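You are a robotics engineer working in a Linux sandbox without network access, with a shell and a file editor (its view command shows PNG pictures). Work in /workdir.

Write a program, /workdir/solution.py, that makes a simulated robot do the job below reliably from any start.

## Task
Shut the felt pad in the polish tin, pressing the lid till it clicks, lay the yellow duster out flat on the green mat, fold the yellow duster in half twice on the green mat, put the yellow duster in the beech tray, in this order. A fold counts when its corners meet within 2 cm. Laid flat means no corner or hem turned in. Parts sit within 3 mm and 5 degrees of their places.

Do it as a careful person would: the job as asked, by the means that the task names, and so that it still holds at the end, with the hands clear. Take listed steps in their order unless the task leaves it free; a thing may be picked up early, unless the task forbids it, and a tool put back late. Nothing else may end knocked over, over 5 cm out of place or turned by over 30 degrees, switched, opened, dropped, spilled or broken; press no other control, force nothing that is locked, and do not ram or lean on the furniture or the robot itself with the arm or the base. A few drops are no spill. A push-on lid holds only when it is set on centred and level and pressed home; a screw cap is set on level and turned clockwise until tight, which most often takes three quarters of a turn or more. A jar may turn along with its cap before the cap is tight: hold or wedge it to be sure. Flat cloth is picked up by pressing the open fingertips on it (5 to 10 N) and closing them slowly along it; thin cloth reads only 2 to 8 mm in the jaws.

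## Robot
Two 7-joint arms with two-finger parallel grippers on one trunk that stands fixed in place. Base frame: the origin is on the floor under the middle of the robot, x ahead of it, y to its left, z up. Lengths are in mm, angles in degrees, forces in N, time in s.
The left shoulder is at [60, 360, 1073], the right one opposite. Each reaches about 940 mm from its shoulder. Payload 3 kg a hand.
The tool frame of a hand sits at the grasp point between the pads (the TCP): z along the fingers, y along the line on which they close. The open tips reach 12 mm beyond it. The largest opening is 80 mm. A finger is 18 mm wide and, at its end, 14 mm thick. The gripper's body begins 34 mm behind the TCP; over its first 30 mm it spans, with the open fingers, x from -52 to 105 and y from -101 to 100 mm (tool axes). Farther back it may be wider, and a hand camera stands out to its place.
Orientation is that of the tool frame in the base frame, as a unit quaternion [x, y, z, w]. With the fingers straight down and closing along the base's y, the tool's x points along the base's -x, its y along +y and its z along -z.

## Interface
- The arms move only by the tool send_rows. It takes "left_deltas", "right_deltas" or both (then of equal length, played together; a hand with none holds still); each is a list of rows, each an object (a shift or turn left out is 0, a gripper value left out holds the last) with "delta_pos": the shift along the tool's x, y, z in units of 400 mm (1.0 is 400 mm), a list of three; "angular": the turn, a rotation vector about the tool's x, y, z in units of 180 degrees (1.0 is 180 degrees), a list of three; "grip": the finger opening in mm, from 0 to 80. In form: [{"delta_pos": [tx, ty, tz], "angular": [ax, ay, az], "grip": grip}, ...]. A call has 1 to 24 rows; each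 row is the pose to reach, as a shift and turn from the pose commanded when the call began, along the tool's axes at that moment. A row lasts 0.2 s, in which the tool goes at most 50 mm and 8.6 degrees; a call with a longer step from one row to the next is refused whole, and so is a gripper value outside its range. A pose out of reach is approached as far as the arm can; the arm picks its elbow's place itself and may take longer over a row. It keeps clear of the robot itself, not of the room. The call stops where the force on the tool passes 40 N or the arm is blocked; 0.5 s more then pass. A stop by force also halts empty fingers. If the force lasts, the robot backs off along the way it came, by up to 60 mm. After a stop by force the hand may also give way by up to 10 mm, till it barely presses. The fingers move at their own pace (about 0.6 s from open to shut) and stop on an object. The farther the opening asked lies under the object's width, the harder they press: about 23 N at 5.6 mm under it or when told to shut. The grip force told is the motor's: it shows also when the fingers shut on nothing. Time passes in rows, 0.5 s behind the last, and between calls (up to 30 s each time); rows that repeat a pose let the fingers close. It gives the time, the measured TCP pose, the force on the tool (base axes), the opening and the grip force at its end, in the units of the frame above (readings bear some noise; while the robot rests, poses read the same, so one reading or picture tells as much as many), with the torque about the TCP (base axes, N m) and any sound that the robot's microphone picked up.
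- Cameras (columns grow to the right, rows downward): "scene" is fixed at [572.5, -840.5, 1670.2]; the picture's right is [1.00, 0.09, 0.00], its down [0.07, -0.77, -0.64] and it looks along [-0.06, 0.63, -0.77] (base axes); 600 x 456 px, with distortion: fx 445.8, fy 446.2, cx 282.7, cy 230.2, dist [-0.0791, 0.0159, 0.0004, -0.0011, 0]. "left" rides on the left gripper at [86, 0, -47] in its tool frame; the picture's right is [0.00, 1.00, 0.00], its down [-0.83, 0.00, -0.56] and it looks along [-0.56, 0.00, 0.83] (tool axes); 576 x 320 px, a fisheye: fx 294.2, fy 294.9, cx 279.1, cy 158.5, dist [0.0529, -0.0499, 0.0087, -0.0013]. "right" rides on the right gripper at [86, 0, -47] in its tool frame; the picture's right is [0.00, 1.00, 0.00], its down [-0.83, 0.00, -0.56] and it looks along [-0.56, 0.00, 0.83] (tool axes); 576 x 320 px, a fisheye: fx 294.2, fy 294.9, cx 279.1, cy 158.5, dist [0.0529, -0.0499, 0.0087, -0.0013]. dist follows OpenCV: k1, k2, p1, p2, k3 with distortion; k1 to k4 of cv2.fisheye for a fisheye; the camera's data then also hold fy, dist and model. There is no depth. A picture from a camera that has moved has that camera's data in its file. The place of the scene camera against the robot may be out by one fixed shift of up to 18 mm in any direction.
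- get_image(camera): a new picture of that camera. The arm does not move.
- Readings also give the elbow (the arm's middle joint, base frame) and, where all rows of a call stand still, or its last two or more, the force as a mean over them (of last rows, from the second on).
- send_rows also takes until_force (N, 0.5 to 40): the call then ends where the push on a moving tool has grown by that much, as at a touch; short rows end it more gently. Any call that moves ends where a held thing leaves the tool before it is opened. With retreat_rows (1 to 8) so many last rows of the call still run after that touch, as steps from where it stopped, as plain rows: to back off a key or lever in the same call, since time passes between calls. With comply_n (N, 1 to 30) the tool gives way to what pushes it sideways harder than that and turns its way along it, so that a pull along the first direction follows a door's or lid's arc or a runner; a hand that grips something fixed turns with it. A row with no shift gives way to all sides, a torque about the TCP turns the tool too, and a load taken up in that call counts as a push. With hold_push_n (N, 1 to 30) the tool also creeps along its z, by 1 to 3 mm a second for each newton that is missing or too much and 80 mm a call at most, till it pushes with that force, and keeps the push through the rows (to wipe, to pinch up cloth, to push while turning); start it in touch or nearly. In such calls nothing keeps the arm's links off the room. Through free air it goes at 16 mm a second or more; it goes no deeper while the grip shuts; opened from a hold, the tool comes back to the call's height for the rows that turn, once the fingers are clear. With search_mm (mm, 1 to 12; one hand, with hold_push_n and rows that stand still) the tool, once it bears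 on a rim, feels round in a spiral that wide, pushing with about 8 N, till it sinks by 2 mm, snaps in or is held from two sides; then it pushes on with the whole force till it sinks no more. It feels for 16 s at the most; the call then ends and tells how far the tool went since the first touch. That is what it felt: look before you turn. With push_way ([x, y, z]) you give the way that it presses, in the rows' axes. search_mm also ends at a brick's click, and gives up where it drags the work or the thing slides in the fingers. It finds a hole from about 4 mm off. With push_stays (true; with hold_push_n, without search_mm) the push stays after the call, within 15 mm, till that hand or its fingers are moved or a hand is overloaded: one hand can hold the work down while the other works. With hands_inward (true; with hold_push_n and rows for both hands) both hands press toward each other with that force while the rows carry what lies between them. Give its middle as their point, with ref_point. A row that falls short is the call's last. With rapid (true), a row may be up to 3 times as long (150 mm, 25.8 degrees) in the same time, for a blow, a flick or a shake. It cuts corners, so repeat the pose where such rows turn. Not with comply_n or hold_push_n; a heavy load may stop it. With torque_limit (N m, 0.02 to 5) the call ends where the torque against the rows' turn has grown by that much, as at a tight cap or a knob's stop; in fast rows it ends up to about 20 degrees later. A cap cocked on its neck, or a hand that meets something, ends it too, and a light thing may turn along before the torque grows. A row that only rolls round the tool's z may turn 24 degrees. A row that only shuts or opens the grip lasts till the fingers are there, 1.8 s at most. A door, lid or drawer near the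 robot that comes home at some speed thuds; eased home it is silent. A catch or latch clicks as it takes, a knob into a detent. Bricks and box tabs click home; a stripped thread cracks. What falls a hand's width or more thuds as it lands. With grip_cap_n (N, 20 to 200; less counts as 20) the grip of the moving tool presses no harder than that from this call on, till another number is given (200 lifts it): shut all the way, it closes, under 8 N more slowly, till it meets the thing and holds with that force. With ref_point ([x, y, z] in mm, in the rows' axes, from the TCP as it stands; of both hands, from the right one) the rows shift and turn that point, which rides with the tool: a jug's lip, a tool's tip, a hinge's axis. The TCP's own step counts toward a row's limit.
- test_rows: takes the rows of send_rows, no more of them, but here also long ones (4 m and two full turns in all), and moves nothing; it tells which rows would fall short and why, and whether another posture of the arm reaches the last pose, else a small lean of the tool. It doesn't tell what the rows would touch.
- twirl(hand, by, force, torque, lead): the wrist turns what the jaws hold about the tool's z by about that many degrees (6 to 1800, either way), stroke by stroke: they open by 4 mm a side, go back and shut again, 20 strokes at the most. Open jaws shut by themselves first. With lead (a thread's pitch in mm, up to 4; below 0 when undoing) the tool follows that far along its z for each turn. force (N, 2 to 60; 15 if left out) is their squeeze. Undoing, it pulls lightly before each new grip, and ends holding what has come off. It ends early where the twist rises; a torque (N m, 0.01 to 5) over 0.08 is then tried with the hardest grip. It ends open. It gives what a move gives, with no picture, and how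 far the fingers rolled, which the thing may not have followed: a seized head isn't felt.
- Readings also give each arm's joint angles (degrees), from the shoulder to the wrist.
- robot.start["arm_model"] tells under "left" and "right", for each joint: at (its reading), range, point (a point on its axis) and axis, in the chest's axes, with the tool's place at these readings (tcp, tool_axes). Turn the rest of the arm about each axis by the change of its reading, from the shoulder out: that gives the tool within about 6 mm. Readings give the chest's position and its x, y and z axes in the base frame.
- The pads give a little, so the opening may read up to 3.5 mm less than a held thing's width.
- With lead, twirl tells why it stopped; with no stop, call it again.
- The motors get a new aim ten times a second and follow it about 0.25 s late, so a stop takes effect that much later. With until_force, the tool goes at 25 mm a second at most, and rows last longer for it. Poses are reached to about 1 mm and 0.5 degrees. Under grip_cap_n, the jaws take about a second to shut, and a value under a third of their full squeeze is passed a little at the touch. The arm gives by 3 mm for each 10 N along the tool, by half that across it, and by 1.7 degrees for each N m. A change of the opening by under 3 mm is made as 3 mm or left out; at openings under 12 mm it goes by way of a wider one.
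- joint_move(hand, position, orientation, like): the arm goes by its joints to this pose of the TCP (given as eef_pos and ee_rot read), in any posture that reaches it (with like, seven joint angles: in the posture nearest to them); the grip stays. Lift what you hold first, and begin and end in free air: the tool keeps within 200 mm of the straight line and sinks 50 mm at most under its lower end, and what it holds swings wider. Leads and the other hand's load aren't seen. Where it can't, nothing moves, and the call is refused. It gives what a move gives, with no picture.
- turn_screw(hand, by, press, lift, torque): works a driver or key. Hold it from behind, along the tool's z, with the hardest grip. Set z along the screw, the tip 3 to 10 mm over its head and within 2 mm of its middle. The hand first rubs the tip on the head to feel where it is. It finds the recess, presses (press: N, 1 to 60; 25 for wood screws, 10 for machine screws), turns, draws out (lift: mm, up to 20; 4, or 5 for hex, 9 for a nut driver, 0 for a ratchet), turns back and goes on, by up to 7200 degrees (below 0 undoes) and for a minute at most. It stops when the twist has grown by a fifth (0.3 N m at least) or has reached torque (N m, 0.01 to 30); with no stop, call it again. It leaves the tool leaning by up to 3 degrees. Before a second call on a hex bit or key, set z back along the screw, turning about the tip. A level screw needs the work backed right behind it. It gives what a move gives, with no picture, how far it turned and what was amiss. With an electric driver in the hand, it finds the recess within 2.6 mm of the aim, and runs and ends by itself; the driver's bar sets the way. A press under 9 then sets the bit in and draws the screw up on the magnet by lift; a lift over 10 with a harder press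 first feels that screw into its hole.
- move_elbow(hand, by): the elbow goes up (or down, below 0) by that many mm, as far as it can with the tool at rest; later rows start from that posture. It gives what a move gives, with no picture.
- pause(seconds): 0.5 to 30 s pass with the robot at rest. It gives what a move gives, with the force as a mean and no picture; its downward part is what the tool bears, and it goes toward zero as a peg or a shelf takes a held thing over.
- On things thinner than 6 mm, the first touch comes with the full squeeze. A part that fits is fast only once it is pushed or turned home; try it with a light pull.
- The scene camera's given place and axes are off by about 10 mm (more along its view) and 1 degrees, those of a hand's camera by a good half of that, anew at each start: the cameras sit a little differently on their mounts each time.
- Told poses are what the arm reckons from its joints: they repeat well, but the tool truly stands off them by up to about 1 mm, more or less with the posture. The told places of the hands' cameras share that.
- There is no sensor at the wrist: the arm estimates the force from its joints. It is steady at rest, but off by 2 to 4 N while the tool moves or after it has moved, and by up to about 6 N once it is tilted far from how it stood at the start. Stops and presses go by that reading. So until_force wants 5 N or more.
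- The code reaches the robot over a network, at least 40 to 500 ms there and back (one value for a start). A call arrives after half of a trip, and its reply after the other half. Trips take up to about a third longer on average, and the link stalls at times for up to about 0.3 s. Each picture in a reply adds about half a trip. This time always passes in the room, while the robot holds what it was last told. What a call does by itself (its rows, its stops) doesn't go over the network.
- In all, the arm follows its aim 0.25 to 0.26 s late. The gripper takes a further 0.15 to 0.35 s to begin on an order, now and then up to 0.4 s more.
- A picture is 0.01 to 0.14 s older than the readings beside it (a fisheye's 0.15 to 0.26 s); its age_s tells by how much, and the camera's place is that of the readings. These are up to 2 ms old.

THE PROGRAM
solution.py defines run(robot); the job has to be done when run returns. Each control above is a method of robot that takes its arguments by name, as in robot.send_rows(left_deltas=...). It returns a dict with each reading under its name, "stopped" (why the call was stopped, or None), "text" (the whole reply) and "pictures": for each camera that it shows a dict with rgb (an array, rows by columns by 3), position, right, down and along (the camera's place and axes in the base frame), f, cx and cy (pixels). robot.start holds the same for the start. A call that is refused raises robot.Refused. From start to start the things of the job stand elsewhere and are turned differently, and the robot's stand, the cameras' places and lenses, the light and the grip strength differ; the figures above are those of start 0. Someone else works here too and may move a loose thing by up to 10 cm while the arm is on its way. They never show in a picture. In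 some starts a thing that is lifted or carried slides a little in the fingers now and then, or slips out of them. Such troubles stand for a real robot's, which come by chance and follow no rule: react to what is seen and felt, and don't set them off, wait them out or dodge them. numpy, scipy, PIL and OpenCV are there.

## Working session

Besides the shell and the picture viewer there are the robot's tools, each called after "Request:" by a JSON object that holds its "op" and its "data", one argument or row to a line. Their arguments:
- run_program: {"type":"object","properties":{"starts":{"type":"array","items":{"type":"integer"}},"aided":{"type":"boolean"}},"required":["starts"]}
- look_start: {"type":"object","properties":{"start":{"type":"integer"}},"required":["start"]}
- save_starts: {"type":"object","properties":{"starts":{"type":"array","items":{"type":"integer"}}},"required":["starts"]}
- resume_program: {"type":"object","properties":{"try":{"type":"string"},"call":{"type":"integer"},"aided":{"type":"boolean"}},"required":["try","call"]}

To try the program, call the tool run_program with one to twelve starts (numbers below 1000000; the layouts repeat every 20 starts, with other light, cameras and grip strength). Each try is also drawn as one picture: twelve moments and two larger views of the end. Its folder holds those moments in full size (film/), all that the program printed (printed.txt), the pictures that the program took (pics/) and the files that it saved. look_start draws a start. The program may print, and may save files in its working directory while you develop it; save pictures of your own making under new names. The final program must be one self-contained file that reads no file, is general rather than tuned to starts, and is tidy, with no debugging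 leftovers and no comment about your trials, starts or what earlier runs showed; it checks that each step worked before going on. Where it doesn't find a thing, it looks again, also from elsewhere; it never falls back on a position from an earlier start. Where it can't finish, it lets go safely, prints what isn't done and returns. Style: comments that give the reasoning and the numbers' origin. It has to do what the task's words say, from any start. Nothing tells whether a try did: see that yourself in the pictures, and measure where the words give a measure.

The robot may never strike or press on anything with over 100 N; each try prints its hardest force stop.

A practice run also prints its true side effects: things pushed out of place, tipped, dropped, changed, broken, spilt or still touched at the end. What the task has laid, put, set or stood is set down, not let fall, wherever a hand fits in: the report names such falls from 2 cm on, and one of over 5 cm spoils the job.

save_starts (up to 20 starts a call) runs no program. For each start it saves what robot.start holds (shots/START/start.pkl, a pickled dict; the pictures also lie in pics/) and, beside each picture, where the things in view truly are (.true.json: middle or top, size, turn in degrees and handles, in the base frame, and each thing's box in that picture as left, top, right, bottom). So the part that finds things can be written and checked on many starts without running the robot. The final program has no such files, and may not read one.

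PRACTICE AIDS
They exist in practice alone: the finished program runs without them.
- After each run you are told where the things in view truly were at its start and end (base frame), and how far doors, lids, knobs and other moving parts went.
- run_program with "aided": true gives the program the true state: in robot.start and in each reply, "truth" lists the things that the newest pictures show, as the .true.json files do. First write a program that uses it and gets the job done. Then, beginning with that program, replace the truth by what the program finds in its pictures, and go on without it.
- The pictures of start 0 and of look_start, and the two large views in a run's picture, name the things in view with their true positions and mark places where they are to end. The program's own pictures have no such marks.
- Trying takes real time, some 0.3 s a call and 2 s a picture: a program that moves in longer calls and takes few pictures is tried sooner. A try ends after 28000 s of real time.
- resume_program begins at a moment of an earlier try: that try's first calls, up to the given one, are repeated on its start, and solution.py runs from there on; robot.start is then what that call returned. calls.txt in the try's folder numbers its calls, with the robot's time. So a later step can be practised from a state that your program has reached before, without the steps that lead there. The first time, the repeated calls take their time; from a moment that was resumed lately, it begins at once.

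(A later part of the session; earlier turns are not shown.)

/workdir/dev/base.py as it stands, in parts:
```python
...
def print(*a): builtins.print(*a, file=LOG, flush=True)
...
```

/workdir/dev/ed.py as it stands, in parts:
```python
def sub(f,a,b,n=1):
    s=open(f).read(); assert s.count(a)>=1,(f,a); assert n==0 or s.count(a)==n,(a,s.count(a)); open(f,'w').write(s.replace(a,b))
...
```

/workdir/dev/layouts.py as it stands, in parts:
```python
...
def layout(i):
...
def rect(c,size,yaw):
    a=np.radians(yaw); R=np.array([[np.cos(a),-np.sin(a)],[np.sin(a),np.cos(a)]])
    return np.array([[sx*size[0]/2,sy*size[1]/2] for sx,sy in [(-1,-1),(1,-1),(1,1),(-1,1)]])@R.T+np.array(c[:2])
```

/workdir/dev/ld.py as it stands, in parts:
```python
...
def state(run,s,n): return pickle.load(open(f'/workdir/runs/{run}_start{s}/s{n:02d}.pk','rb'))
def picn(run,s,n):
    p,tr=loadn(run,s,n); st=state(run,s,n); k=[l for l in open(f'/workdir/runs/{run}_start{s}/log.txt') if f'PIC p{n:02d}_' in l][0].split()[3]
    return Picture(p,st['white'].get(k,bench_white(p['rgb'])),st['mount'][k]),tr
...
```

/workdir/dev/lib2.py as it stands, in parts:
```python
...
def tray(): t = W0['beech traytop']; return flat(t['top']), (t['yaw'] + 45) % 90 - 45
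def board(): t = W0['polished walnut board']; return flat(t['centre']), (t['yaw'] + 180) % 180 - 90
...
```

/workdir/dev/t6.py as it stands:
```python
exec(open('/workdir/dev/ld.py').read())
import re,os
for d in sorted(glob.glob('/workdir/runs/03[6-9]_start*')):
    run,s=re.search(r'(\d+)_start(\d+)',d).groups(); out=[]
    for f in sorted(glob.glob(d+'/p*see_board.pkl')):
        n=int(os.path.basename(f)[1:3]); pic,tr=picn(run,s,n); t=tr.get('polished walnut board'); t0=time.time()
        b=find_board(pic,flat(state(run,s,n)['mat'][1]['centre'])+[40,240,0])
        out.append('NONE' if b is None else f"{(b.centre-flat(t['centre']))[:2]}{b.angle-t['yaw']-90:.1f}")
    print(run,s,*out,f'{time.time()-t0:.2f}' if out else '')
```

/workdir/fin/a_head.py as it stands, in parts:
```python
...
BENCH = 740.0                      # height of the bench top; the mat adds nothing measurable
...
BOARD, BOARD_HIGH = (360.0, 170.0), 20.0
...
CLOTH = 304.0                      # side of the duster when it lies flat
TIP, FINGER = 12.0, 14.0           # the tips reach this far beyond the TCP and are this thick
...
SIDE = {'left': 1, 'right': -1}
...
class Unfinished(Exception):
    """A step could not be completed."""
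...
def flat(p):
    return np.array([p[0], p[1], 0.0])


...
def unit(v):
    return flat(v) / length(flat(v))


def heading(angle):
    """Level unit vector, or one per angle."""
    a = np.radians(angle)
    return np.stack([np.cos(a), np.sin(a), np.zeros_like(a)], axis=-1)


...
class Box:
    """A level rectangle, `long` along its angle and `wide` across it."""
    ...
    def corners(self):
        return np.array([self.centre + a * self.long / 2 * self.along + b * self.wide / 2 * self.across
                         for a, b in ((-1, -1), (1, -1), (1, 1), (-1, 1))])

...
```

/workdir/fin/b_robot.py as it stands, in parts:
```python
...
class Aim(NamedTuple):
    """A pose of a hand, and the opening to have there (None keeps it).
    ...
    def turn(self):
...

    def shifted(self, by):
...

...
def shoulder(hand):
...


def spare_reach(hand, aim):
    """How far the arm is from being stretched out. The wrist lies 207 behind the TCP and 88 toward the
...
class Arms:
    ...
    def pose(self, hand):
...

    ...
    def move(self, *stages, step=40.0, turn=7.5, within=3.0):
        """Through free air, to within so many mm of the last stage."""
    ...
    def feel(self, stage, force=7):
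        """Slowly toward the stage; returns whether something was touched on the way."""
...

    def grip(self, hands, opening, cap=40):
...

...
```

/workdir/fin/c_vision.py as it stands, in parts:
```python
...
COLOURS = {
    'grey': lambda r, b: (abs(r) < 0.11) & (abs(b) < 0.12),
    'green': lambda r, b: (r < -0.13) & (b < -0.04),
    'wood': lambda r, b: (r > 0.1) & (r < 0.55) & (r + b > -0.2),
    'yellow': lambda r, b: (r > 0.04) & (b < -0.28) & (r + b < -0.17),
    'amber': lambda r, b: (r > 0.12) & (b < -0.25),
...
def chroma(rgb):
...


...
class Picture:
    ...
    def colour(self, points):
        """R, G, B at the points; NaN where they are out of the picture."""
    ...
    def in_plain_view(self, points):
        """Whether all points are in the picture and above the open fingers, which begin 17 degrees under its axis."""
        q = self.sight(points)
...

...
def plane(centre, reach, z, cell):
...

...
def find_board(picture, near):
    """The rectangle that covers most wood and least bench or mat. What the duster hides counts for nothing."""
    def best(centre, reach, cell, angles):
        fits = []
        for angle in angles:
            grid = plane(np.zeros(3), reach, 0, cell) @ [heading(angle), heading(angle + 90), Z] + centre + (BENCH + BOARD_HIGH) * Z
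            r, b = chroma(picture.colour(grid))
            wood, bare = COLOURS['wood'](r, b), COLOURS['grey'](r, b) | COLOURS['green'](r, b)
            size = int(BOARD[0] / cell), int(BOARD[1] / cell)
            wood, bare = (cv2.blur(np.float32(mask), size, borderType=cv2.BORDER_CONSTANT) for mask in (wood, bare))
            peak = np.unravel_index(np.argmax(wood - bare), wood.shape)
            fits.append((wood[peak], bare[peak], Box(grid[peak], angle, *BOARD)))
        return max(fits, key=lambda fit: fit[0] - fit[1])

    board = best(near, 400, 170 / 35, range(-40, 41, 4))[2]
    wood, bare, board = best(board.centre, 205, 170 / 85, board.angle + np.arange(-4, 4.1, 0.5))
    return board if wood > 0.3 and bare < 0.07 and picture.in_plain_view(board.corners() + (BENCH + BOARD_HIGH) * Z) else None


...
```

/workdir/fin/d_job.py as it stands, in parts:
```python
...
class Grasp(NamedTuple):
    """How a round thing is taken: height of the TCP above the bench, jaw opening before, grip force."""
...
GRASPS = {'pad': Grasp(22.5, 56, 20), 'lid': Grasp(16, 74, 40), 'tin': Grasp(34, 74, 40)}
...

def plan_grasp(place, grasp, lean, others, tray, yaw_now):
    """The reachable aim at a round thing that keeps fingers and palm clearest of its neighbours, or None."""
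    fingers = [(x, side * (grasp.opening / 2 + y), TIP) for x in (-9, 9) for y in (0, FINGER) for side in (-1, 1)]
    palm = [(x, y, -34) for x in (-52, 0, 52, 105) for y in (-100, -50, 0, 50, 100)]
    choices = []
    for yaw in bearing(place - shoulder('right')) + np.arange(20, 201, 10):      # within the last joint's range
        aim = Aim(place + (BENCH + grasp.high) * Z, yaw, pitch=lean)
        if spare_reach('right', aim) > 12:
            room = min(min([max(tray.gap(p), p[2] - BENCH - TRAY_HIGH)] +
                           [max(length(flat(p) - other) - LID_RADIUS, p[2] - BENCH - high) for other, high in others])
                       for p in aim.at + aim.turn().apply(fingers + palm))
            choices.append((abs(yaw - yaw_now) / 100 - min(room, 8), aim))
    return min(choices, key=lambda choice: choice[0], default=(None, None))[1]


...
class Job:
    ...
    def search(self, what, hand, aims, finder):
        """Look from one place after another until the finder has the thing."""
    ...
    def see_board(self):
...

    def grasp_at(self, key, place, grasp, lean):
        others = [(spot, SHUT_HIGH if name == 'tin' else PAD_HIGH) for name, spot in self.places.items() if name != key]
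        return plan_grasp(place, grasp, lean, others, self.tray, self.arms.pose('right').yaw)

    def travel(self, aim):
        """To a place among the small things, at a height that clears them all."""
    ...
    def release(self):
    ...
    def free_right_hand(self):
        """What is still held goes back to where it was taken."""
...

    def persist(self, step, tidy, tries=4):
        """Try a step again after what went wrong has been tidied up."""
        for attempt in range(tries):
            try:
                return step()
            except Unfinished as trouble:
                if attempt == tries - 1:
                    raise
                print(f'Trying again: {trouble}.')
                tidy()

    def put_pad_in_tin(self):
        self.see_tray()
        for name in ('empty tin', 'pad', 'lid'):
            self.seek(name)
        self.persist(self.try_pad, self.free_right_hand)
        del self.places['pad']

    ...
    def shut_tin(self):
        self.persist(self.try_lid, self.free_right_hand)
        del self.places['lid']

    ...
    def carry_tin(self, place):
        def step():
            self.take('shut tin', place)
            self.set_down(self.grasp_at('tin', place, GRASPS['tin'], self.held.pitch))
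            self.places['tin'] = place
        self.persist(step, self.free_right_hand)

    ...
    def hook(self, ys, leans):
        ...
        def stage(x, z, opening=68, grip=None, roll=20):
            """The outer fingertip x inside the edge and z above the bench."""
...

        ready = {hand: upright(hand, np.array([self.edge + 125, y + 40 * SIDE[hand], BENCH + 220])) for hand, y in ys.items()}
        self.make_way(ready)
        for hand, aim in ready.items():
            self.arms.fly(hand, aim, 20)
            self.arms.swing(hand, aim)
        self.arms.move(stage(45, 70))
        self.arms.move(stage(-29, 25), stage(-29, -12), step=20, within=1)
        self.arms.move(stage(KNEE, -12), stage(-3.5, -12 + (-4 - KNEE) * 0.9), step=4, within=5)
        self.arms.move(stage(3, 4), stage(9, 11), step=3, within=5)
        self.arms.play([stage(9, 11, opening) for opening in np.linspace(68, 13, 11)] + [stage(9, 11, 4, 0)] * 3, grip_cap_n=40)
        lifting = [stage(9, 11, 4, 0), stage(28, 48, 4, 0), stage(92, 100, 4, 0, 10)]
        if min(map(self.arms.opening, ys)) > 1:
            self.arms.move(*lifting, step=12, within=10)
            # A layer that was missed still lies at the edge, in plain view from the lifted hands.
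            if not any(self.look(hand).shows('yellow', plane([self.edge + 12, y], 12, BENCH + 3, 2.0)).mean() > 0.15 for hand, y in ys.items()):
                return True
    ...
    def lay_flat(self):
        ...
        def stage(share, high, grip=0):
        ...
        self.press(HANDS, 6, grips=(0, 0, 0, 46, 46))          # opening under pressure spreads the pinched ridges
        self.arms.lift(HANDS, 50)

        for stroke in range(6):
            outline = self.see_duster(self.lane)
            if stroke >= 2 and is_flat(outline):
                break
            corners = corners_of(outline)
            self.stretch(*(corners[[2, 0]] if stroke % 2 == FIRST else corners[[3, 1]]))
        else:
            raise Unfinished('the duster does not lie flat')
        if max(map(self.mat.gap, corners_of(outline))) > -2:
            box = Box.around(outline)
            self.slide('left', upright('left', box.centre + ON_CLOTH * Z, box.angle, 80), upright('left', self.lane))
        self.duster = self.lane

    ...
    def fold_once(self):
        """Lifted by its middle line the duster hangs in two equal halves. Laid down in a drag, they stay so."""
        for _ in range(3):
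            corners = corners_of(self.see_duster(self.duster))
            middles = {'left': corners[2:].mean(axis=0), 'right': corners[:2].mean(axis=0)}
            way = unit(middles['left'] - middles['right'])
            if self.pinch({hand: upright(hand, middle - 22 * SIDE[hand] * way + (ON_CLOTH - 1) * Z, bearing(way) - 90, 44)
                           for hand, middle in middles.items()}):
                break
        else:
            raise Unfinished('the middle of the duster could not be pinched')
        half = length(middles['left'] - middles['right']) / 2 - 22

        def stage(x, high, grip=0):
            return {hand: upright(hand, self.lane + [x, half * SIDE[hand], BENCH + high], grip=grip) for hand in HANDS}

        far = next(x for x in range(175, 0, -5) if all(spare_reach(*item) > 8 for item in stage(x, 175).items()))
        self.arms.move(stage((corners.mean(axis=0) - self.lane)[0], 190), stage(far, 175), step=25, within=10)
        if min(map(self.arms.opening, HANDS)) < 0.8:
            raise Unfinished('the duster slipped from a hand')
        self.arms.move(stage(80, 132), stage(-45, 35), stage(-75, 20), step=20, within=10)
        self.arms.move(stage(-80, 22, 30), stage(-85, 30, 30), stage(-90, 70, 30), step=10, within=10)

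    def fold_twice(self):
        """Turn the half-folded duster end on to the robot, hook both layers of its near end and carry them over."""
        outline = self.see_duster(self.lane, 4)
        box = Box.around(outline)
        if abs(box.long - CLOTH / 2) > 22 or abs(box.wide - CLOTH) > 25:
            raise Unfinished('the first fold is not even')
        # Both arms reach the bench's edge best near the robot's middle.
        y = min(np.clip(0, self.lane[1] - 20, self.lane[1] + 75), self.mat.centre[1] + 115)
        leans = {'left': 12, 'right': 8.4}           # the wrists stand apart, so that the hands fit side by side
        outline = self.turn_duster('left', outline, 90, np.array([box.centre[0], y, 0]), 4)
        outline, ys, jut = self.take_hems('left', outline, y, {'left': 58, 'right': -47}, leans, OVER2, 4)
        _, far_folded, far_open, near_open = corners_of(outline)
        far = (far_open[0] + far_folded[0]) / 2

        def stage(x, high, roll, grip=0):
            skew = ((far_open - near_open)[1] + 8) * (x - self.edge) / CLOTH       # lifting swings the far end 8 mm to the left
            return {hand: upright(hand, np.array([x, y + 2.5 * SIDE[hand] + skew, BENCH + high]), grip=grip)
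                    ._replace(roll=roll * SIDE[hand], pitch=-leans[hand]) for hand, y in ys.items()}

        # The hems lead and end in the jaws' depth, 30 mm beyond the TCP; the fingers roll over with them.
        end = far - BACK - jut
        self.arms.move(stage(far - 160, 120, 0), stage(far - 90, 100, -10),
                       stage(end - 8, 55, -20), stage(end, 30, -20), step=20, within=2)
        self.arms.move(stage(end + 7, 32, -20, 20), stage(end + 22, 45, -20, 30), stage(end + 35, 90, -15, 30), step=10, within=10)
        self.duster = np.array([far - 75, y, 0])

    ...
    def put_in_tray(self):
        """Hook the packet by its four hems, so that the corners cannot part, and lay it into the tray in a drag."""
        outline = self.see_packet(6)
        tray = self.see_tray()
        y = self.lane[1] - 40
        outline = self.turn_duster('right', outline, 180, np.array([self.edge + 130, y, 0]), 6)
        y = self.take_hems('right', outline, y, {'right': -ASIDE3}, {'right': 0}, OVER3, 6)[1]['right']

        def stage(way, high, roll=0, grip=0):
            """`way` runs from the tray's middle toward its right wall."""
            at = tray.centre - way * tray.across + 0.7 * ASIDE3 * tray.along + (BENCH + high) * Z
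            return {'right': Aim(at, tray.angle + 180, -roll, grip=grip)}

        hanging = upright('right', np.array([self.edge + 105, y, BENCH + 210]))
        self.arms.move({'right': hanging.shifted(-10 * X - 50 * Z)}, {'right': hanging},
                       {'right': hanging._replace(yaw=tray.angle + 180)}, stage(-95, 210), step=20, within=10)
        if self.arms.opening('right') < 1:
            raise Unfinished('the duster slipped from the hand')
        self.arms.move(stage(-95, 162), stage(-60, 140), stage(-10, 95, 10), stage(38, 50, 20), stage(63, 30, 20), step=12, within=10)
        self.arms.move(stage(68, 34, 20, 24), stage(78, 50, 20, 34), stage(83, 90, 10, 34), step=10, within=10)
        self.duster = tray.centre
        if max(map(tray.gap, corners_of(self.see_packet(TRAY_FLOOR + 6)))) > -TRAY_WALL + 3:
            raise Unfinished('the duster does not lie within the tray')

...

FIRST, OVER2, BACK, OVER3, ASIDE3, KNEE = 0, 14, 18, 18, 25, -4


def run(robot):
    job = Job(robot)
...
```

```bash
cd /workdir; cat > dev/t10.py <<'E'
exec(open('/workdir/dev/ld.py').read())
import re,os
def best(picture,centre, reach, cell, angles):
    fits = []
    for angle in angles:
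        grid = plane(np.zeros(3), reach, 0, cell) @ [heading(angle), heading(angle + 90), Z] + centre + (BENCH + BOARD_HIGH) * Z
        r, b = chroma(picture.colour(grid))
        wood, bare = COLOURS['wood'](r, b), COLOURS['grey'](r, b) | COLOURS['green'](r, b)
        size = int(BOARD[0] / cell), int(BOARD[1] / cell)
        wood, bare = (cv2.blur(np.float32(mask), size, borderType=cv2.BORDER_CONSTANT) for mask in (wood, bare))
        peak = np.unravel_index(np.argmax(wood - bare), wood.shape)
        fits.append((wood[peak], bare[peak], Box(grid[peak], angle, *BOARD)))
    return max(fits, key=lambda fit: fit[0] - fit[1])
for d in sorted(glob.glob('/workdir/runs/03[6-9]_start*')):
    run,s=re.search(r'(\d+)_start(\d+)',d).groups(); out=[]
    for f in sorted(glob.glob(d+'/p*see_board.pkl')):
        n=int(os.path.basename(f)[1:3]); pic,tr=picn(run,s,n); t=tr.get('polished walnut board'); t0=time.time()
        near=flat(state(run,s,n)['mat'][1]['centre'])+[40,240,0]
        b=best(pic,near,400,170/35,range(-40,41,4))[2]
        w,ba,b=best(pic,b.centre,205,2,b.angle+np.arange(-4,4.1,.5))
        out.append(f"{(b.centre-flat(t['centre']))[:2]}{b.angle-t['yaw']-90:.1f} w{w:.2f} b{ba:.2f} v{int(pic.in_plain_view(b.corners()+760*Z))} |")
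    print(run,s,*out)
E
python dev/t10.py
```

```text
036 0 [2.7 2. ]-0.5 w0.63 b0.03 v1 | [2.6 2.8]-0.5 w0.63 b0.03 v1 | [2.7 2. ]-0.5 w0.98 b0.04 v1 |
036 1
036 12 [0.2 3.9]-0.5 w0.50 b0.02 v1 | [0. 2.]-1.0 w0.50 b0.02 v1 | [1.8 0.6]0.5 w0.98 b0.02 v1 |
036 13 [ 1.4 -1.3]0.5 w0.46 b0.01 v1 | [ 1.4 -1.3]0.5 w0.46 b0.01 v1 |
036 15 [2.1 2.5]-0.5 w0.59 b0.06 v1 | [2.1 2.5]-0.5 w0.61 b0.02 v1 | [2.1 2.5]-0.5 w0.98 b0.04 v1 |
036 16
036 17 [-0.1  4.4]-1.0 w0.42 b0.07 v1 | [-0.1  4.4]-1.0 w0.43 b0.06 v1 | [0.4 2.5]0.0 w0.96 b0.06 v1 |
036 18 [0.9 1.8]-1.0 w0.46 b0.02 v1 | [-0.8 -0.5]0.0 w0.46 b0.02 v1 | [ 0.1 -0.5]0.0 w0.98 b0.02 v1 |
036 2 [0.5 0.1]0.0 w0.75 b0.01 v1 | [0.5 0.1]0.0 w0.75 b0.01 v1 | [0.5 0.1]0.0 w0.99 b0.02 v1 |
036 3 [0.8 1.3]0.0 w0.41 b0.02 v1 | [0.8 1.3]0.0 w0.41 b0.02 v1 |
036 8 [-2.7 -1.1]-1.0 w0.43 b0.02 v1 | [-2.7 -1.1]-1.0 w0.40 b0.00 v0 | [-0.7 -1.4]0.0 w0.43 b0.02 v1 | [-2.7 -1.1]-0.5 w0.43 b0.01 v1 | [-0.9 -3.4]-0.5 w0.43 b0.02 v1 |
036 9 [-0.3 -0.2]0.0 w0.63 b0.01 v1 | [-0.3 -0.2]0.0 w0.63 b0.01 v1 | [-1.5 -0. ]0.0 w0.98 b0.01 v1 |
037 0 [2.6 2.9]-0.5 w0.63 b0.03 v1 | [2.6 0.9]-1.0 w0.64 b0.03 v1 | [2.7 2.1]-0.5 w0.97 b0.04 v1 |
037 1 [0.4 0.8]-0.5 w0.41 b0.03 v1 | [0.4 0.8]-0.5 w0.41 b0.03 v1 | [0.4 0.8]-0.5 w0.99 b0.02 v1 |
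037 12 [-0.1  2.8]-0.5 w0.50 b0.02 v1 | [-0.1  2.8]-0.5 w0.50 b0.02 v1 | [1.9 1.8]0.0 w0.98 b0.02 v1 |
037 13 [ 1.4 -1.1]0.5 w0.46 b0.01 v1 | [ 1.4 -1.1]0.5 w0.46 b0.01 v1 | [ 1.4 -1.1]0.5 w0.99 b0.02 v1 |
037 15 [2.1 2.4]-0.5 w0.59 b0.06 v1 | [2.1 2.4]-0.5 w0.61 b0.02 v1 | [1.4 2.8]-0.5 w0.98 b0.03 v1 |
037 16 [-0.8 -0.2]0.5 w0.64 b0.01 v1 | [-0.8 -0.2]0.5 w0.63 b0.01 v1 | [ 0.1 -0.2]0.5 w0.99 b0.02 v1 |
037 17 [-0.1  4.3]-0.5 w0.42 b0.07 v1 | [0.4 2.4]-1.0 w0.44 b0.01 v0 | [-0.1  4.3]-0.5 w0.36 b0.14 v1 | [ -10.6 -469.8]13.0 w0.66 b0.11 v0 | [-0.   4.3]-1.0 w0.43 b0.07 v1 | [-0.1  4.3]-0.5 w0.43 b0.07 v1 | [0.4 2.4]0.0 w0.96 b0.06 v1 |
037 18 [0.9 1.7]-1.0 w0.46 b0.02 v1 | [-1.1  1.4]-0.5 w0.46 b0.02 v1 | [-0.2  1.4]-0.5 w0.99 b0.02 v1 |
037 2 [0.5 0.1]-0.5 w0.75 b0.00 v1 | [0.5 0.1]-0.5 w0.75 b0.00 v1 | [0.5 0. ]0.0 w0.99 b0.02 v1 |
037 3 [0.8 1.2]0.0 w0.41 b0.02 v1 | [0.8 1.2]0.0 w0.41 b0.02 v1 | [0.8 1.2]0.0 w0.98 b0.02 v1 |
037 8 [-2.8 -1.4]-0.5 w0.43 b0.02 v1 | [-2.8 -1.4]-0.5 w0.43 b0.01 v1 | [ 0.1 -1.9]0.0 w0.98 b0.02 v1 |
037 9 [-0.3 -0.3]0.0 w0.63 b0.01 v1 | [-1.4 -0.1]0.0 w0.63 b0.01 v1 | [-1.4 -0.1]0.0 w0.98 b0.01 v1 |
038 0 [2.6 2.9]-0.5 w0.63 b0.03 v1 | [2.7 2.1]-0.5 w0.64 b0.02 v1 | [2.7 2.1]-0.5 w0.98 b0.03 v1 |
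038 1 [-0.4  0.8]-0.5 w0.40 b0.03 v1 | [-0.4  0.8]-0.5 w0.40 b0.03 v1 | [-0.4  0.8]-0.5 w0.99 b0.02 v1 |
038 10 [0.7 2.7]-0.5 w0.51 b0.02 v1 | [0.7 2.7]-0.5 w0.50 b0.03 v1 | [0.5 0.7]0.0 w0.98 b0.03 v1 |
038 13 [ 1.5 -1.2]0.5 w0.46 b0.01 v1 | [ 1.5 -1.2]0.5 w0.46 b0.01 v1 | [ 0.6 -1.2]0.5 w0.99 b0.02 v1 |
038 15 [2.3 2.5]-0.5 w0.59 b0.06 v1 | [2.3 2.5]-0.5 w0.61 b0.02 v1 | [1.8 2. ]-0.5 w0.98 b0.03 v1 |
038 16 [-0.9 -0.2]1.0 w0.63 b0.01 v1 | [-0.9 -0.2]1.0 w0.63 b0.01 v1 | [ 0.  -0.3]0.5 w0.99 b0.02 v1 |
038 17 [-0.1  4.4]-1.0 w0.42 b0.07 v1 | [0.4 2.4]-1.0 w0.44 b0.01 v0 | [-0.1  4.4]-0.5 w0.36 b0.15 v1 | [  -9.7 -471.6]13.0 w0.67 b0.11 v0 | [-0.1  4.4]-0.5 w0.42 b0.07 v1 |
038 18 [0.8 1.7]-1.0 w0.46 b0.02 v1 | [0.8 1.7]-0.5 w0.47 b0.02 v1 | [-0.3  1.4]-1.0 w0.98 b0.02 v1 |
038 2 [0.5 0.2]-0.5 w0.75 b0.00 v1 | [0.5 0.2]0.0 w0.75 b0.01 v1 | [-0.1 -1.7]0.0 w0.98 b0.01 v1 |
038 3 [0.9 1.3]0.0 w0.41 b0.02 v1 | [0.9 1.3]0.0 w0.41 b0.02 v1 | [0.9 1.3]0.0 w0.98 b0.02 v1 |
038 4
038 9 [-0.3 -0.2]0.0 w0.63 b0.01 v1 | [-0.3 -0.2]0.0 w0.63 b0.01 v1 | [ 0.6 -0.1]-0.5 w0.99 b0.02 v1 |
```

```bash
cd /workdir; cat dev/layouts.py | head -30; python dev/layouts.py 2>/dev/null | head -30; cat > dev/t11.py <<'E'
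exec(open('/workdir/fin/a_head.py').read()); exec(open('/workdir/fin/b_robot.py').read())
def upright(hand, at, turned=0.0, grip=None): return Aim(at, turned - 90 * SIDE[hand], grip=grip)
def d(hand,edge,y,lean,x=45,z=70):
    aim = upright(hand, np.array([edge + x, y, BENCH + z]))._replace(roll=20 * SIDE[hand], pitch=-lean)
    aim= aim.shifted(aim.turn().apply([0, SIDE[hand] * 34, -TIP]))
    return 712-spare_reach(hand,aim)
for c in [(248,-105,8.4),(298,-192,0),(248,-92,0),(298,-135,0),(298,-105,8.4),(348,-191,0),(248,-48,8.4),(248,-95,8.4),(248,-95,4),(248,-95,0),(248,-102,4),(248,-102,0),(248,-55,0)]:
    print(c,round(d('right',*c)),round(d('right',*c,-29,-12)))
for c in [(248,58,12),(248,110,12),(248,150,12),(298,150,12),(298,120,12)]: print('L',c,round(d('left',*c)),round(d('left',*c,-29,-12)))
E
python dev/t11.py
```

```text
import json,numpy as np
def layout(i):
    T={}
    for c in ['scene','left','right']:
        for t in json.load(open(f'/workdir/shots/{i}/pics/000_{c}.true.json'))['things']:
            n=t['name']
            if n=='beech tray' and 'top' in t: n='traytop'
            if 'ash' in n: n+=str(t['centre'][0])
            T.setdefault(n,t)
    return T
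def rect(c,size,yaw):
    a=np.radians(yaw); R=np.array([[np.cos(a),-np.sin(a)],[np.sin(a),np.cos(a)]])
    return np.array([[sx*size[0]/2,sy*size[1]/2] for sx,sy in [(-1,-1),(1,-1),(1,1),(-1,1)]])@R.T+np.array(c[:2])
(248, -105, 8.4) 224 227
(298, -192, 0) 220 210
(248, -92, 0) 250 246
(298, -135, 0) 253 241
(298, -105, 8.4) 258 250
(348, -191, 0) 261 242
(248, -48, 8.4) 266 266
(248, -95, 8.4) 231 233
(248, -95, 4) 239 238
(248, -95, 0) 248 244
(248, -102, 4) 234 233
(248, -102, 0) 242 239
(248, -55, 0) 279 275
L (248, 58, 12) 252 255
L (248, 110, 12) 216 222
L (248, 150, 12) 191 202
L (298, 150, 12) 228 226
L (298, 120, 12) 244 240
```

```bash
cd /workdir; cat > dev/t12.py <<'E'
exec(open('/workdir/dev/layouts.py').read())
for i in range(20):
    T=layout(i); m=[v for k,v in T.items() if 'mat' in k][0]; b=T.get('polished walnut board')
    c=lambda t: np.int_((t.get('centre') or t.get('top'))[:2]).tolist()
    lo=rect(b['centre'],b['size'],b['yaw'])[:,1].min() if b else 0
    print(i,'mat',c(m),'board',c(b),round(b['yaw']-(-90)) if b else '', 'd',(np.array(c(b))-c(m)).tolist(),'lane',round(c(m)[1]+np.clip(lo-c(m)[1]-175,-30,15)), {k[:8]:c(v) for k,v in T.items() if any(w in k for w in('tin','pad','lid')) or k=='beech tray'})
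E
python dev/t12.py
```

```text
0 mat [538, -50] board [527, 191] 3 d [-11, 241] lane -78 {'polish t': [829, -361], 'felt pad': [713, -320], 'red tin ': [707, -504], 'beech tr': [441, -396]}
1 mat [488, 0] board [523, 223] -13 d [35, 223] lane -30 {'polish t': [684, -244], 'felt pad': [670, -432], 'red tin ': [686, -353], 'beech tr': [422, -323]}
2 mat [538, 0] board [607, 222] -18 d [69, 222] lane -30 {'polish t': [648, -237], 'felt pad': [789, -361], 'red tin ': [789, -214], 'beech tr': [462, -288]}
3 mat [538, -100] board [570, 139] 21 d [32, 239] lane -130 {'polish t': [797, -227], 'felt pad': [684, -434], 'red tin ': [732, -544], 'beech tr': [509, -421]}
4 mat [588, -100] board [705, 117] -19 d [117, 217] lane -130 {'polish t': [816, -485], 'felt pad': [892, -272], 'red tin ': [689, -585]}
5 mat [538, 50] board [587, 302] 15 d [49, 252] lane 20 {'polish t': [670, -219], 'felt pad': [609, -334], 'red tin ': [762, -253], 'beech tr': [443, -268]}
6 mat [538, -100] board [509, 154] -7 d [-29, 254] lane -127 {'polish t': [787, -346], 'felt pad': [702, -526], 'red tin ': [543, -532], 'beech tr': [520, -327]}
7 mat [538, -50] board [555, 231] -3 d [17, 281] lane -38 {'polish t': [642, -272], 'felt pad': [783, -170], 'red tin ': [829, -428]}
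8 mat [538, 50] board [559, 340] -7 d [21, 290] lane 59 {'polish t': [658, -255], 'felt pad': [835, -171], 'red tin ': [684, -372], 'beech tr': [474, -224]}
9 mat [588, -100] board [701, 149] -5 d [113, 249] lane -126 {'polish t': [825, -203], 'felt pad': [877, -328], 'red tin ': [808, -505], 'beech tr': [521, -360]}
10 mat [488, 0] board [490, 244] -3 d [2, 244] lane -25 {'polish t': [582, -373], 'felt pad': [704, -296], 'red tin ': [755, -384], 'beech tr': [407, -306]}
11 mat [538, -50] board [597, 223] -3 d [59, 273] lane -46 {'polish t': [725, -276], 'felt pad': [642, -276], 'red tin ': [712, -372], 'beech tr': [448, -391]}
12 mat [588, 0] board [594, 247] -5 d [6, 247] lane -28 {'polish t': [669, -341], 'felt pad': [711, -245], 'red tin ': [873, -263]}
13 mat [588, -50] board [553, 268] 0 d [-35, 318] lane -35 {'polish t': [580, -451], 'felt pad': [788, -269], 'red tin ': [877, -367], 'beech tr': [590, -268]}
14 mat [588, -50] board [652, 173] 17 d [64, 223] lane -80 {'polish t': [737, -305], 'felt pad': [654, -307], 'red tin ': [792, -419], 'beech tr': [493, -393]}
15 mat [488, -100] board [459, 125] 6 d [-29, 225] lane -130 {'polish t': [742, -420], 'felt pad': [679, -532], 'red tin ': [745, -298], 'beech tr': [456, -313]}
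16 mat [538, 0] board [660, 306] -5 d [122, 306] lane 15 {'polish t': [648, -216], 'felt pad': [780, -264], 'red tin ': [673, -340], 'beech tr': [455, -246]}
17 mat [588, 100] board [573, 358] 15 d [-15, 258] lane 70 {'polish t': [813, -56], 'felt pad': [731, -191], 'red tin ': [673, -357], 'beech tr': [522, -141]}
18 mat [588, -50] board [618, 251] 10 d [30, 301] lane -39 {'polish t': [766, -279], 'felt pad': [866, -290], 'red tin ': [770, -467]}
19 mat [538, 50] board [586, 320] -15 d [48, 270] lane 20 {'polish t': [762, -146], 'felt pad': [617, -244], 'red tin ': [609, -365], 'beech tr': [443, -187]}
```

```bash
cd /workdir; cat dev/dls.py dev/dls2.py; grep -h "hook" runs/038_start15/log.txt | cut -c1-260 | head -20; grep -h "hook" runs/037_start15/log.txt | cut -c1-260 | head -8
```

```text
exec(open('/workdir/dev/ik.py').read().split("if __name__")[0])
import re,glob
def jac(h,q):
    m=M[h]; R=np.eye(3); t=np.zeros(3); P=[];A=[]
    for a,p,ax,v in zip(m['at'],m['point'],m['axis'],q):
        p=np.array(p); ax=np.array(ax)/np.linalg.norm(ax); P.append(R@p+t); A.append(R@ax)
        r=Rotation.from_rotvec(ax*np.radians(v-a)).as_matrix(); t=R@(p-r@p)+t; R=R@r
    tcp=R@np.array(m['tcp'])+t; A=np.array(A)
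    return np.vstack([np.cross(A,tcp-np.array(P)).T/1000,A.T]), tcp+[0,0,1073], R@np.array(m['tool_axes']).T
def follow(h,q,a,b,n=30,W=np.ones(7),pull=0,rest=None):
    q=np.array(q,float); rg=np.array(M[h]['range']); low=999
    for i in range(n):
        aim=a.toward(b,(i+1)/n); Rg=aim.turn().as_matrix()
        for k in range(3):
            Jm,p,R=jac(h,q); e=np.r_[(aim.at-p)/1000,Rotation.from_matrix(Rg@R.T).as_rotvec()]
            Jw=Jm*W; inv=Jw.T@np.linalg.inv(Jw@Jw.T+1e-5*np.eye(6)); d=np.degrees(W*(inv@e))
            if pull and k==0: d+=(np.eye(7)-(W[:,None]*inv)@Jm)@(rest-q)*pull
            q=np.clip(q+d,rg[:,0],rg[:,1])
        low=min(low,q[5])
    return q,low,length(aim.at-jac(h,q)[1])
if __name__=='__main__':
  for h,q0,a,b,q1 in (('right',[-81,76,105,149,-70,85,-20],Aim(np.array([423,-232,960.]),90),stage('right',343,-192,70,0,20,68),[-103,-7,121,157,-106,0,36]),
     ('right',[-76,49,109,152,-53,62,-16],Aim(np.array([373.5,-144,960.]),90),stage('right',293,-105,70,8.4,20,68),[-100,-9,137,151,-128,-1,76]),
     ('left',[-53,42,100,141,-50,59,-8],Aim(np.array([374,43.5,960.]),-90),stage('left',293,6,70,12,20,68),[-23,31,67,148,-104,30,41]),
     ('left',[-23,31,67,148,-104,30,41],stage('left',293,6,70,12,20,68),stage('left',219,6,-12,12,20,68),[-8,45,56,149,-121,43,60]),
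     ('right',[-100,-9,137,151,-128,-1,76],stage('right',293,-105,70,8.4,20,68),stage('right',219,-105,-12,8.4,20,68),[-110,-20,164,151,-147,11,111])):
    print('true',q1,'dls',follow(h,q0,a,b))
exec(open("/workdir/dev/dls.py").read().rsplit("if __name__",1)[0])
def run(h,edge,y,lean,q0=None,roll=20):
    ready=Aim(np.array([edge+125,y+40*SIDE[h],960.]),-90*SIDE[h])
    q=np.array(q0,float) if q0 else ik(h,ready,np.array(ELBOW_OUT,float))
    st=[ready,stage(h,edge+45,y,70,lean,roll,68),stage(h,edge-29,y,25,lean,roll,68),stage(h,edge-29,y,-12,lean,roll,68),stage(h,edge+9,y,11,lean,roll,4),stage(h,edge+92,y,100,lean,10,4)]
    out=[]
    for a,b in zip(st,st[1:]):
        q,low,e=follow(h,q,a,b,12); out.append(np.int_(q).tolist())
    return out,[round(712-spare_reach(h,s)) for s in st]
for nm,a in (('FAIL',(248,-105,8.4,[-76,49,109,152,-53,62,-16])),('FAIL',(298,-192,0,[-81,76,105,149,-70,85,-20])),('ok',(248,-92,0,[-74,48,109,151,-53,62,-15])),('ok',(298,-135,0,[-78,49,105,148,-54,63,-23])),('ok',(348,-191,0,[-78,62,101,142,-64,75,-27])),('ok',(298,-105,8.4)),('ok',(248,-48,8.4)),('?',(248,-94,0)),('?',(248,-94,3)),('?',(248,-94,8.4))):
    print(nm,a[:3],*run('right',*a))
#231 t=346.3 hook/fly n=5  l [374.1, 43.5, 960.5] F[0, -1, 1] o80.2 q[22, -8, 22, 145, 4, 42, -47]   
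#233 t=353.0 hook/fly n=11  r [373.5, -144.4, 959.9] F[-1, 0, 0] o30.0 q[-12, -27, 50, 155, 29, 46, -77]   
#235 t=359.5 take_hems/hook n=4  l [321.6, 6.1, 833.1] F[0, -1, -1] o68.0 q[-23, 31, 67, 148, -104, 30, 41] r [321.9, -103.9, 833.2] F[0, -1, 0] o68.0 q[-100, -9, 137, 151, -128, -1, 76]   
#236 t=361.5 take_hems/hook n=7  l [247.8, 6.3, 749.8] F[-1, -1, 0] o68.0 q[-8, 45, 56, 149, -121, 43, 60] r [248.0, -102.9, 750.7] F[0, -1, 0] o68.0 q[-110, -20, 164, 151, -147, 11, 111]   
#238 PIC p40_take_hems-hook left ([[237, 11, 740], [241, 16, 742], [548, 17, 743], [544, 15, 741]], 0.52, 757.0)
#239 t=365.2 take_hems/hook n=8  l [273.1, 5.0, 751.0] F[0, 1, -2] o68.0 q[-9, 44, 55, 147, -121, 41, 57] r [273.5, -103.3, 750.6] F[0, -1, -1] o68.0 q[-114, -21, 164, 148, -152, 9, 113]   
#241 PIC p41_take_hems-hook left ([[242, 11, 740], [243, 16, 742], [548, 17, 743], [544, 15, 741]], 0.52, 757.0)
#242 t=369.3 take_hems/hook n=10  l [285.9, 6.3, 773.3] F[2, 1, -2] o68.0 q[-12, 40, 58, 147, -117, 37, 53] r [285.7, -103.4, 773.4] F[0, -2, -1] o68.0 q[-111, -18, 159, 149, -150, 6, 108]   
#244 PIC p42_take_hems-hook left ([[256, 11, 766], [257, 14, 770], [548, 17, 743], [544, 15, 741]], 0.5, 770.0)
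#245 t=374.1 take_hems/hook n=14 {'grip_cap_n': 40} l [256.8, 5.6, 763.2] F[2, 0, 0] o2.7 q[-10, 42, 58, 149, -120, 42, 58] r [255.9, -103.4, 762.9] F[0, -1, -1] o2.7 q[-108, -18, 160, 151, -147, 9, 109]   
#247 PIC p43_take_hems-hook left ([[255, 11, 767], [255, 14, 770], [547, 19, 743], [543, 17, 741]], 0.5, 770.0)
#248 t=378.8 take_hems/hook n=13  l [340.1, 5.9, 851.6] F[1, 0, -1] o2.7 q[-30, 32, 70, 147, -81, 25, 18] r [340.3, -104.0, 852.3] F[-2, -1, -2] o2.7 q[-99, -16, 131, 140, -136, -19, 83]   
#250 PIC p44_take_hems-hook left ([[339, 11, 855], [339, 14, 859], [545, 20, 743], [542, 18, 741]], 0.36, 859.0)
#252 PIC p45_take_hems-hook right ([[339, 11, 855], [339, 14, 859], [545, 20, 743], [542, 18, 741]], 0.36, 859.0)
#218 t=331.3 hook/fly n=5  l [375.1, 46.3, 960.1] F[0, 0, 1] o80.2   
#220 t=338.4 hook/fly n=11  r [373.7, -139.8, 960.2] F[0, 0, 0] o30.4   
#222 t=343.7 fold_twice/hook n=4  l [322.0, 8.9, 832.5] F[0, -1, -1] o68.0 r [321.4, -100.6, 831.6] F[0, 0, -2] o68.4   
#223 t=346.0 fold_twice/hook n=7  l [246.8, 9.0, 750.6] F[0, 0, -1] o68.0 r [246.8, -101.1, 751.4] F[-1, 0, 0] o68.4   
#224 t=346.8 fold_twice/hook n=1  l [248.4, 8.6, 750.5] F[1, -1, -1] o68.0 r [247.7, -100.4, 751.4] F[0, -1, 0] o68.4   
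#225 t=349.0 fold_twice/hook n=7  l [273.1, 8.9, 750.6] F[1, 0, -2] o68.0 r [273.4, -100.3, 750.4] F[-1, 0, 0] o68.4   
#226 t=351.7 fold_twice/hook n=10  l [285.1, 8.8, 773.6] F[0, 0, -2] o68.0 r [285.4, -100.9, 773.5] F[-1, 0, -1] o68.4   
#227 t=355.1 fold_twice/hook n=14 {'grip_cap_n': 40} l [256.0, 9.2, 763.2] F[2, -1, 0] o1.9 r [255.2, -100.1, 763.1] F[1, -1, 0] o2.7   
```

```bash
cd /workdir; cat > /tmp/e.py <<'E'
exec(open('/workdir/dev/ed.py').read())
# board
sub(V,"""    return board if wood > 0.3 and bare < 0.07 and picture.in_plain_view(board.corners() + (BENCH + BOARD_HIGH) * Z) else None""",
"""    # Glare makes up to a sixth of the polished top look bare. The tray is of wood too, but lies beyond the mat.
    sound = wood > 0.25 and bare < 0.2 and board.centre[1] > near[1] - 200
    return board if sound and picture.in_plain_view(board.corners() + (BENCH + BOARD_HIGH) * Z) else None""")
# constants
sub(J,"FIRST, OVER2, BACK, OVER3, ASIDE3, KNEE = 0, 14, 18, 18, 25, -4\n\n\n","")
sub(J,"corners[[2, 0]] if stroke % 2 == FIRST else corners[[3, 1]]","corners[[3, 1]] if stroke % 2 else corners[[2, 0]]")
sub(J,"self.arms.move(stage(KNEE, -12), stage(-3.5, -12 + (-4 - KNEE) * 0.9), step=4, within=5)","self.arms.move(stage(-3.5, -12), step=4, within=5)")
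sub(J,"""        # Both arms reach the bench's edge best near the robot's middle.
        y = min(np.clip(0, self.lane[1] - 20, self.lane[1] + 75), self.mat.centre[1] + 115)
        leans = {'left': 12, 'right': 8.4}           # the wrists stand apart, so that the hands fit side by side
""","""        # A wrist gets stuck within 230 mm of its shoulder, so work as near the robot's middle as lane and mat allow.
        # The wrists lean apart by 20 degrees for the hands to fit side by side; the more cramped one leans less.
        y = np.clip(0, self.lane[1] - 25, min(self.lane[1] + 85, self.mat.centre[1] + 115))
        shift = np.clip(y / 10, -4, 4)
        leans = {'left': 12 - shift, 'right': 8.4 + shift}
""")
sub(J,"leans, OVER2, 4)","leans, 14, 4)")
sub(J,"""            skew = ((far_open - near_open)[1] + 8) * (x - self.edge) / CLOTH       # lifting swings the far end 8 mm to the left""",
"""            skew = (far_open - near_open)[1] * (x - self.edge) / CLOTH""")
sub(J,"end = far - BACK - jut","end = far - 14 - jut")
sub(J,"        y = self.lane[1] - 40\n","        y = np.clip(-30, self.lane[1] - 90, self.lane[1] + 75)\n")
sub(J,"{'right': -ASIDE3}, {'right': 0}, OVER3, 6)","{'right': 0}, {'right': 0}, 18, 6)")
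sub(J," + 0.7 * ASIDE3 * tray.along","")
sub(J,"""            middles = {'left': corners[2:].mean(axis=0), 'right': corners[:2].mean(axis=0)}
""","""            # The half that ends on top comes out 5 mm longer unless the pinch is 2.5 mm beyond the middle.
            middles = {'left': corners[2:].mean(axis=0) + 2.5 * X, 'right': corners[:2].mean(axis=0) + 2.5 * X}
""")
# draw closer
sub(J,"def plan_grasp(place, grasp, lean, others, tray, yaw_now):","def plan_grasp(place, grasp, lean, others, tray, yaw_now, spare):")
sub(J,"if spare_reach('right', aim) > 12:","if spare_reach('right', aim) > spare:")
sub(J,"def grasp_at(self, key, place, grasp, lean):","def grasp_at(self, key, place, grasp, lean, spare=12):")
sub(J,"self.arms.pose('right').yaw)","self.arms.pose('right').yaw, spare)")
sub(J,"""    def persist(self, step""","""    def draw_closer(self, key):
        \"\"\"A thing at the very end of the arm's reach is gripped by its near half, leaning steeply, and slid nearer.\"\"\"
        place, grasp = self.places[key], Grasp(19, GRASPS[key].opening + 6, 20)      # the tips' lowest edge 4 mm over the bench
        out = unit(place - shoulder('right'))
        aim = next(filter(None, (self.grasp_at(key, place - short * out, grasp, 40, 4) for short in range(0, 17, 2))), None)
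        if aim is None:
            raise Unfinished(f'the {key} is out of reach')
        self.arms.grip(['right'], grasp.opening)
        self.travel(aim)
        self.arms.feel({'right': aim}, 10)
        self.arms.grip(['right'], 0, grasp.force)
        self.arms.move({'right': aim.shifted(-45 * out)}, step=10)
        self.places[key] = place - 45 * out
        self.release()

    def start_over(self):
        self.free_right_hand()
        for key, place in self.places.items():
            if self.grasp_at(key, place, GRASPS['lid'], 30) is None:
                self.draw_closer(key)

    def persist(self, step""")
sub(J,"self.persist(self.try_pad, self.free_right_hand)","self.persist(self.try_pad, self.start_over)")
sub(J,"self.persist(self.try_lid, self.free_right_hand)","self.persist(self.try_lid, self.start_over)")
sub(J,"self.persist(step, self.free_right_hand)","self.persist(step, self.start_over)")
E
python /tmp/e.py; grep -n "KNEE\|ASIDE3\|OVER2\|OVER3\|BACK\|FIRST" fin/*.py; sh dev/mk.sh fin/a_head.py fin/b_robot.py fin/c_vision.py fin/d_job.py dev/shim.py; python dev/t6.py | grep -c NONE; python dev/t6.py | grep NONE
```

```text
3
036 8 [-2.7 -1.1]-1.0 NONE [-0.7 -1.4]0.0 [-2.7 -1.1]-0.5 [-0.9 -3.4]-0.5 0.07
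037 17 [-0.1  4.3]-0.5 NONE [-0.1  4.3]-0.5 NONE [-0.   4.3]-1.0 [-0.1  4.3]-0.5 [0.4 2.4]0.0 0.08
038 17 [-0.1  4.4]-1.0 NONE [-0.1  4.4]-0.5 NONE [-0.1  4.4]-0.5 0.07
```

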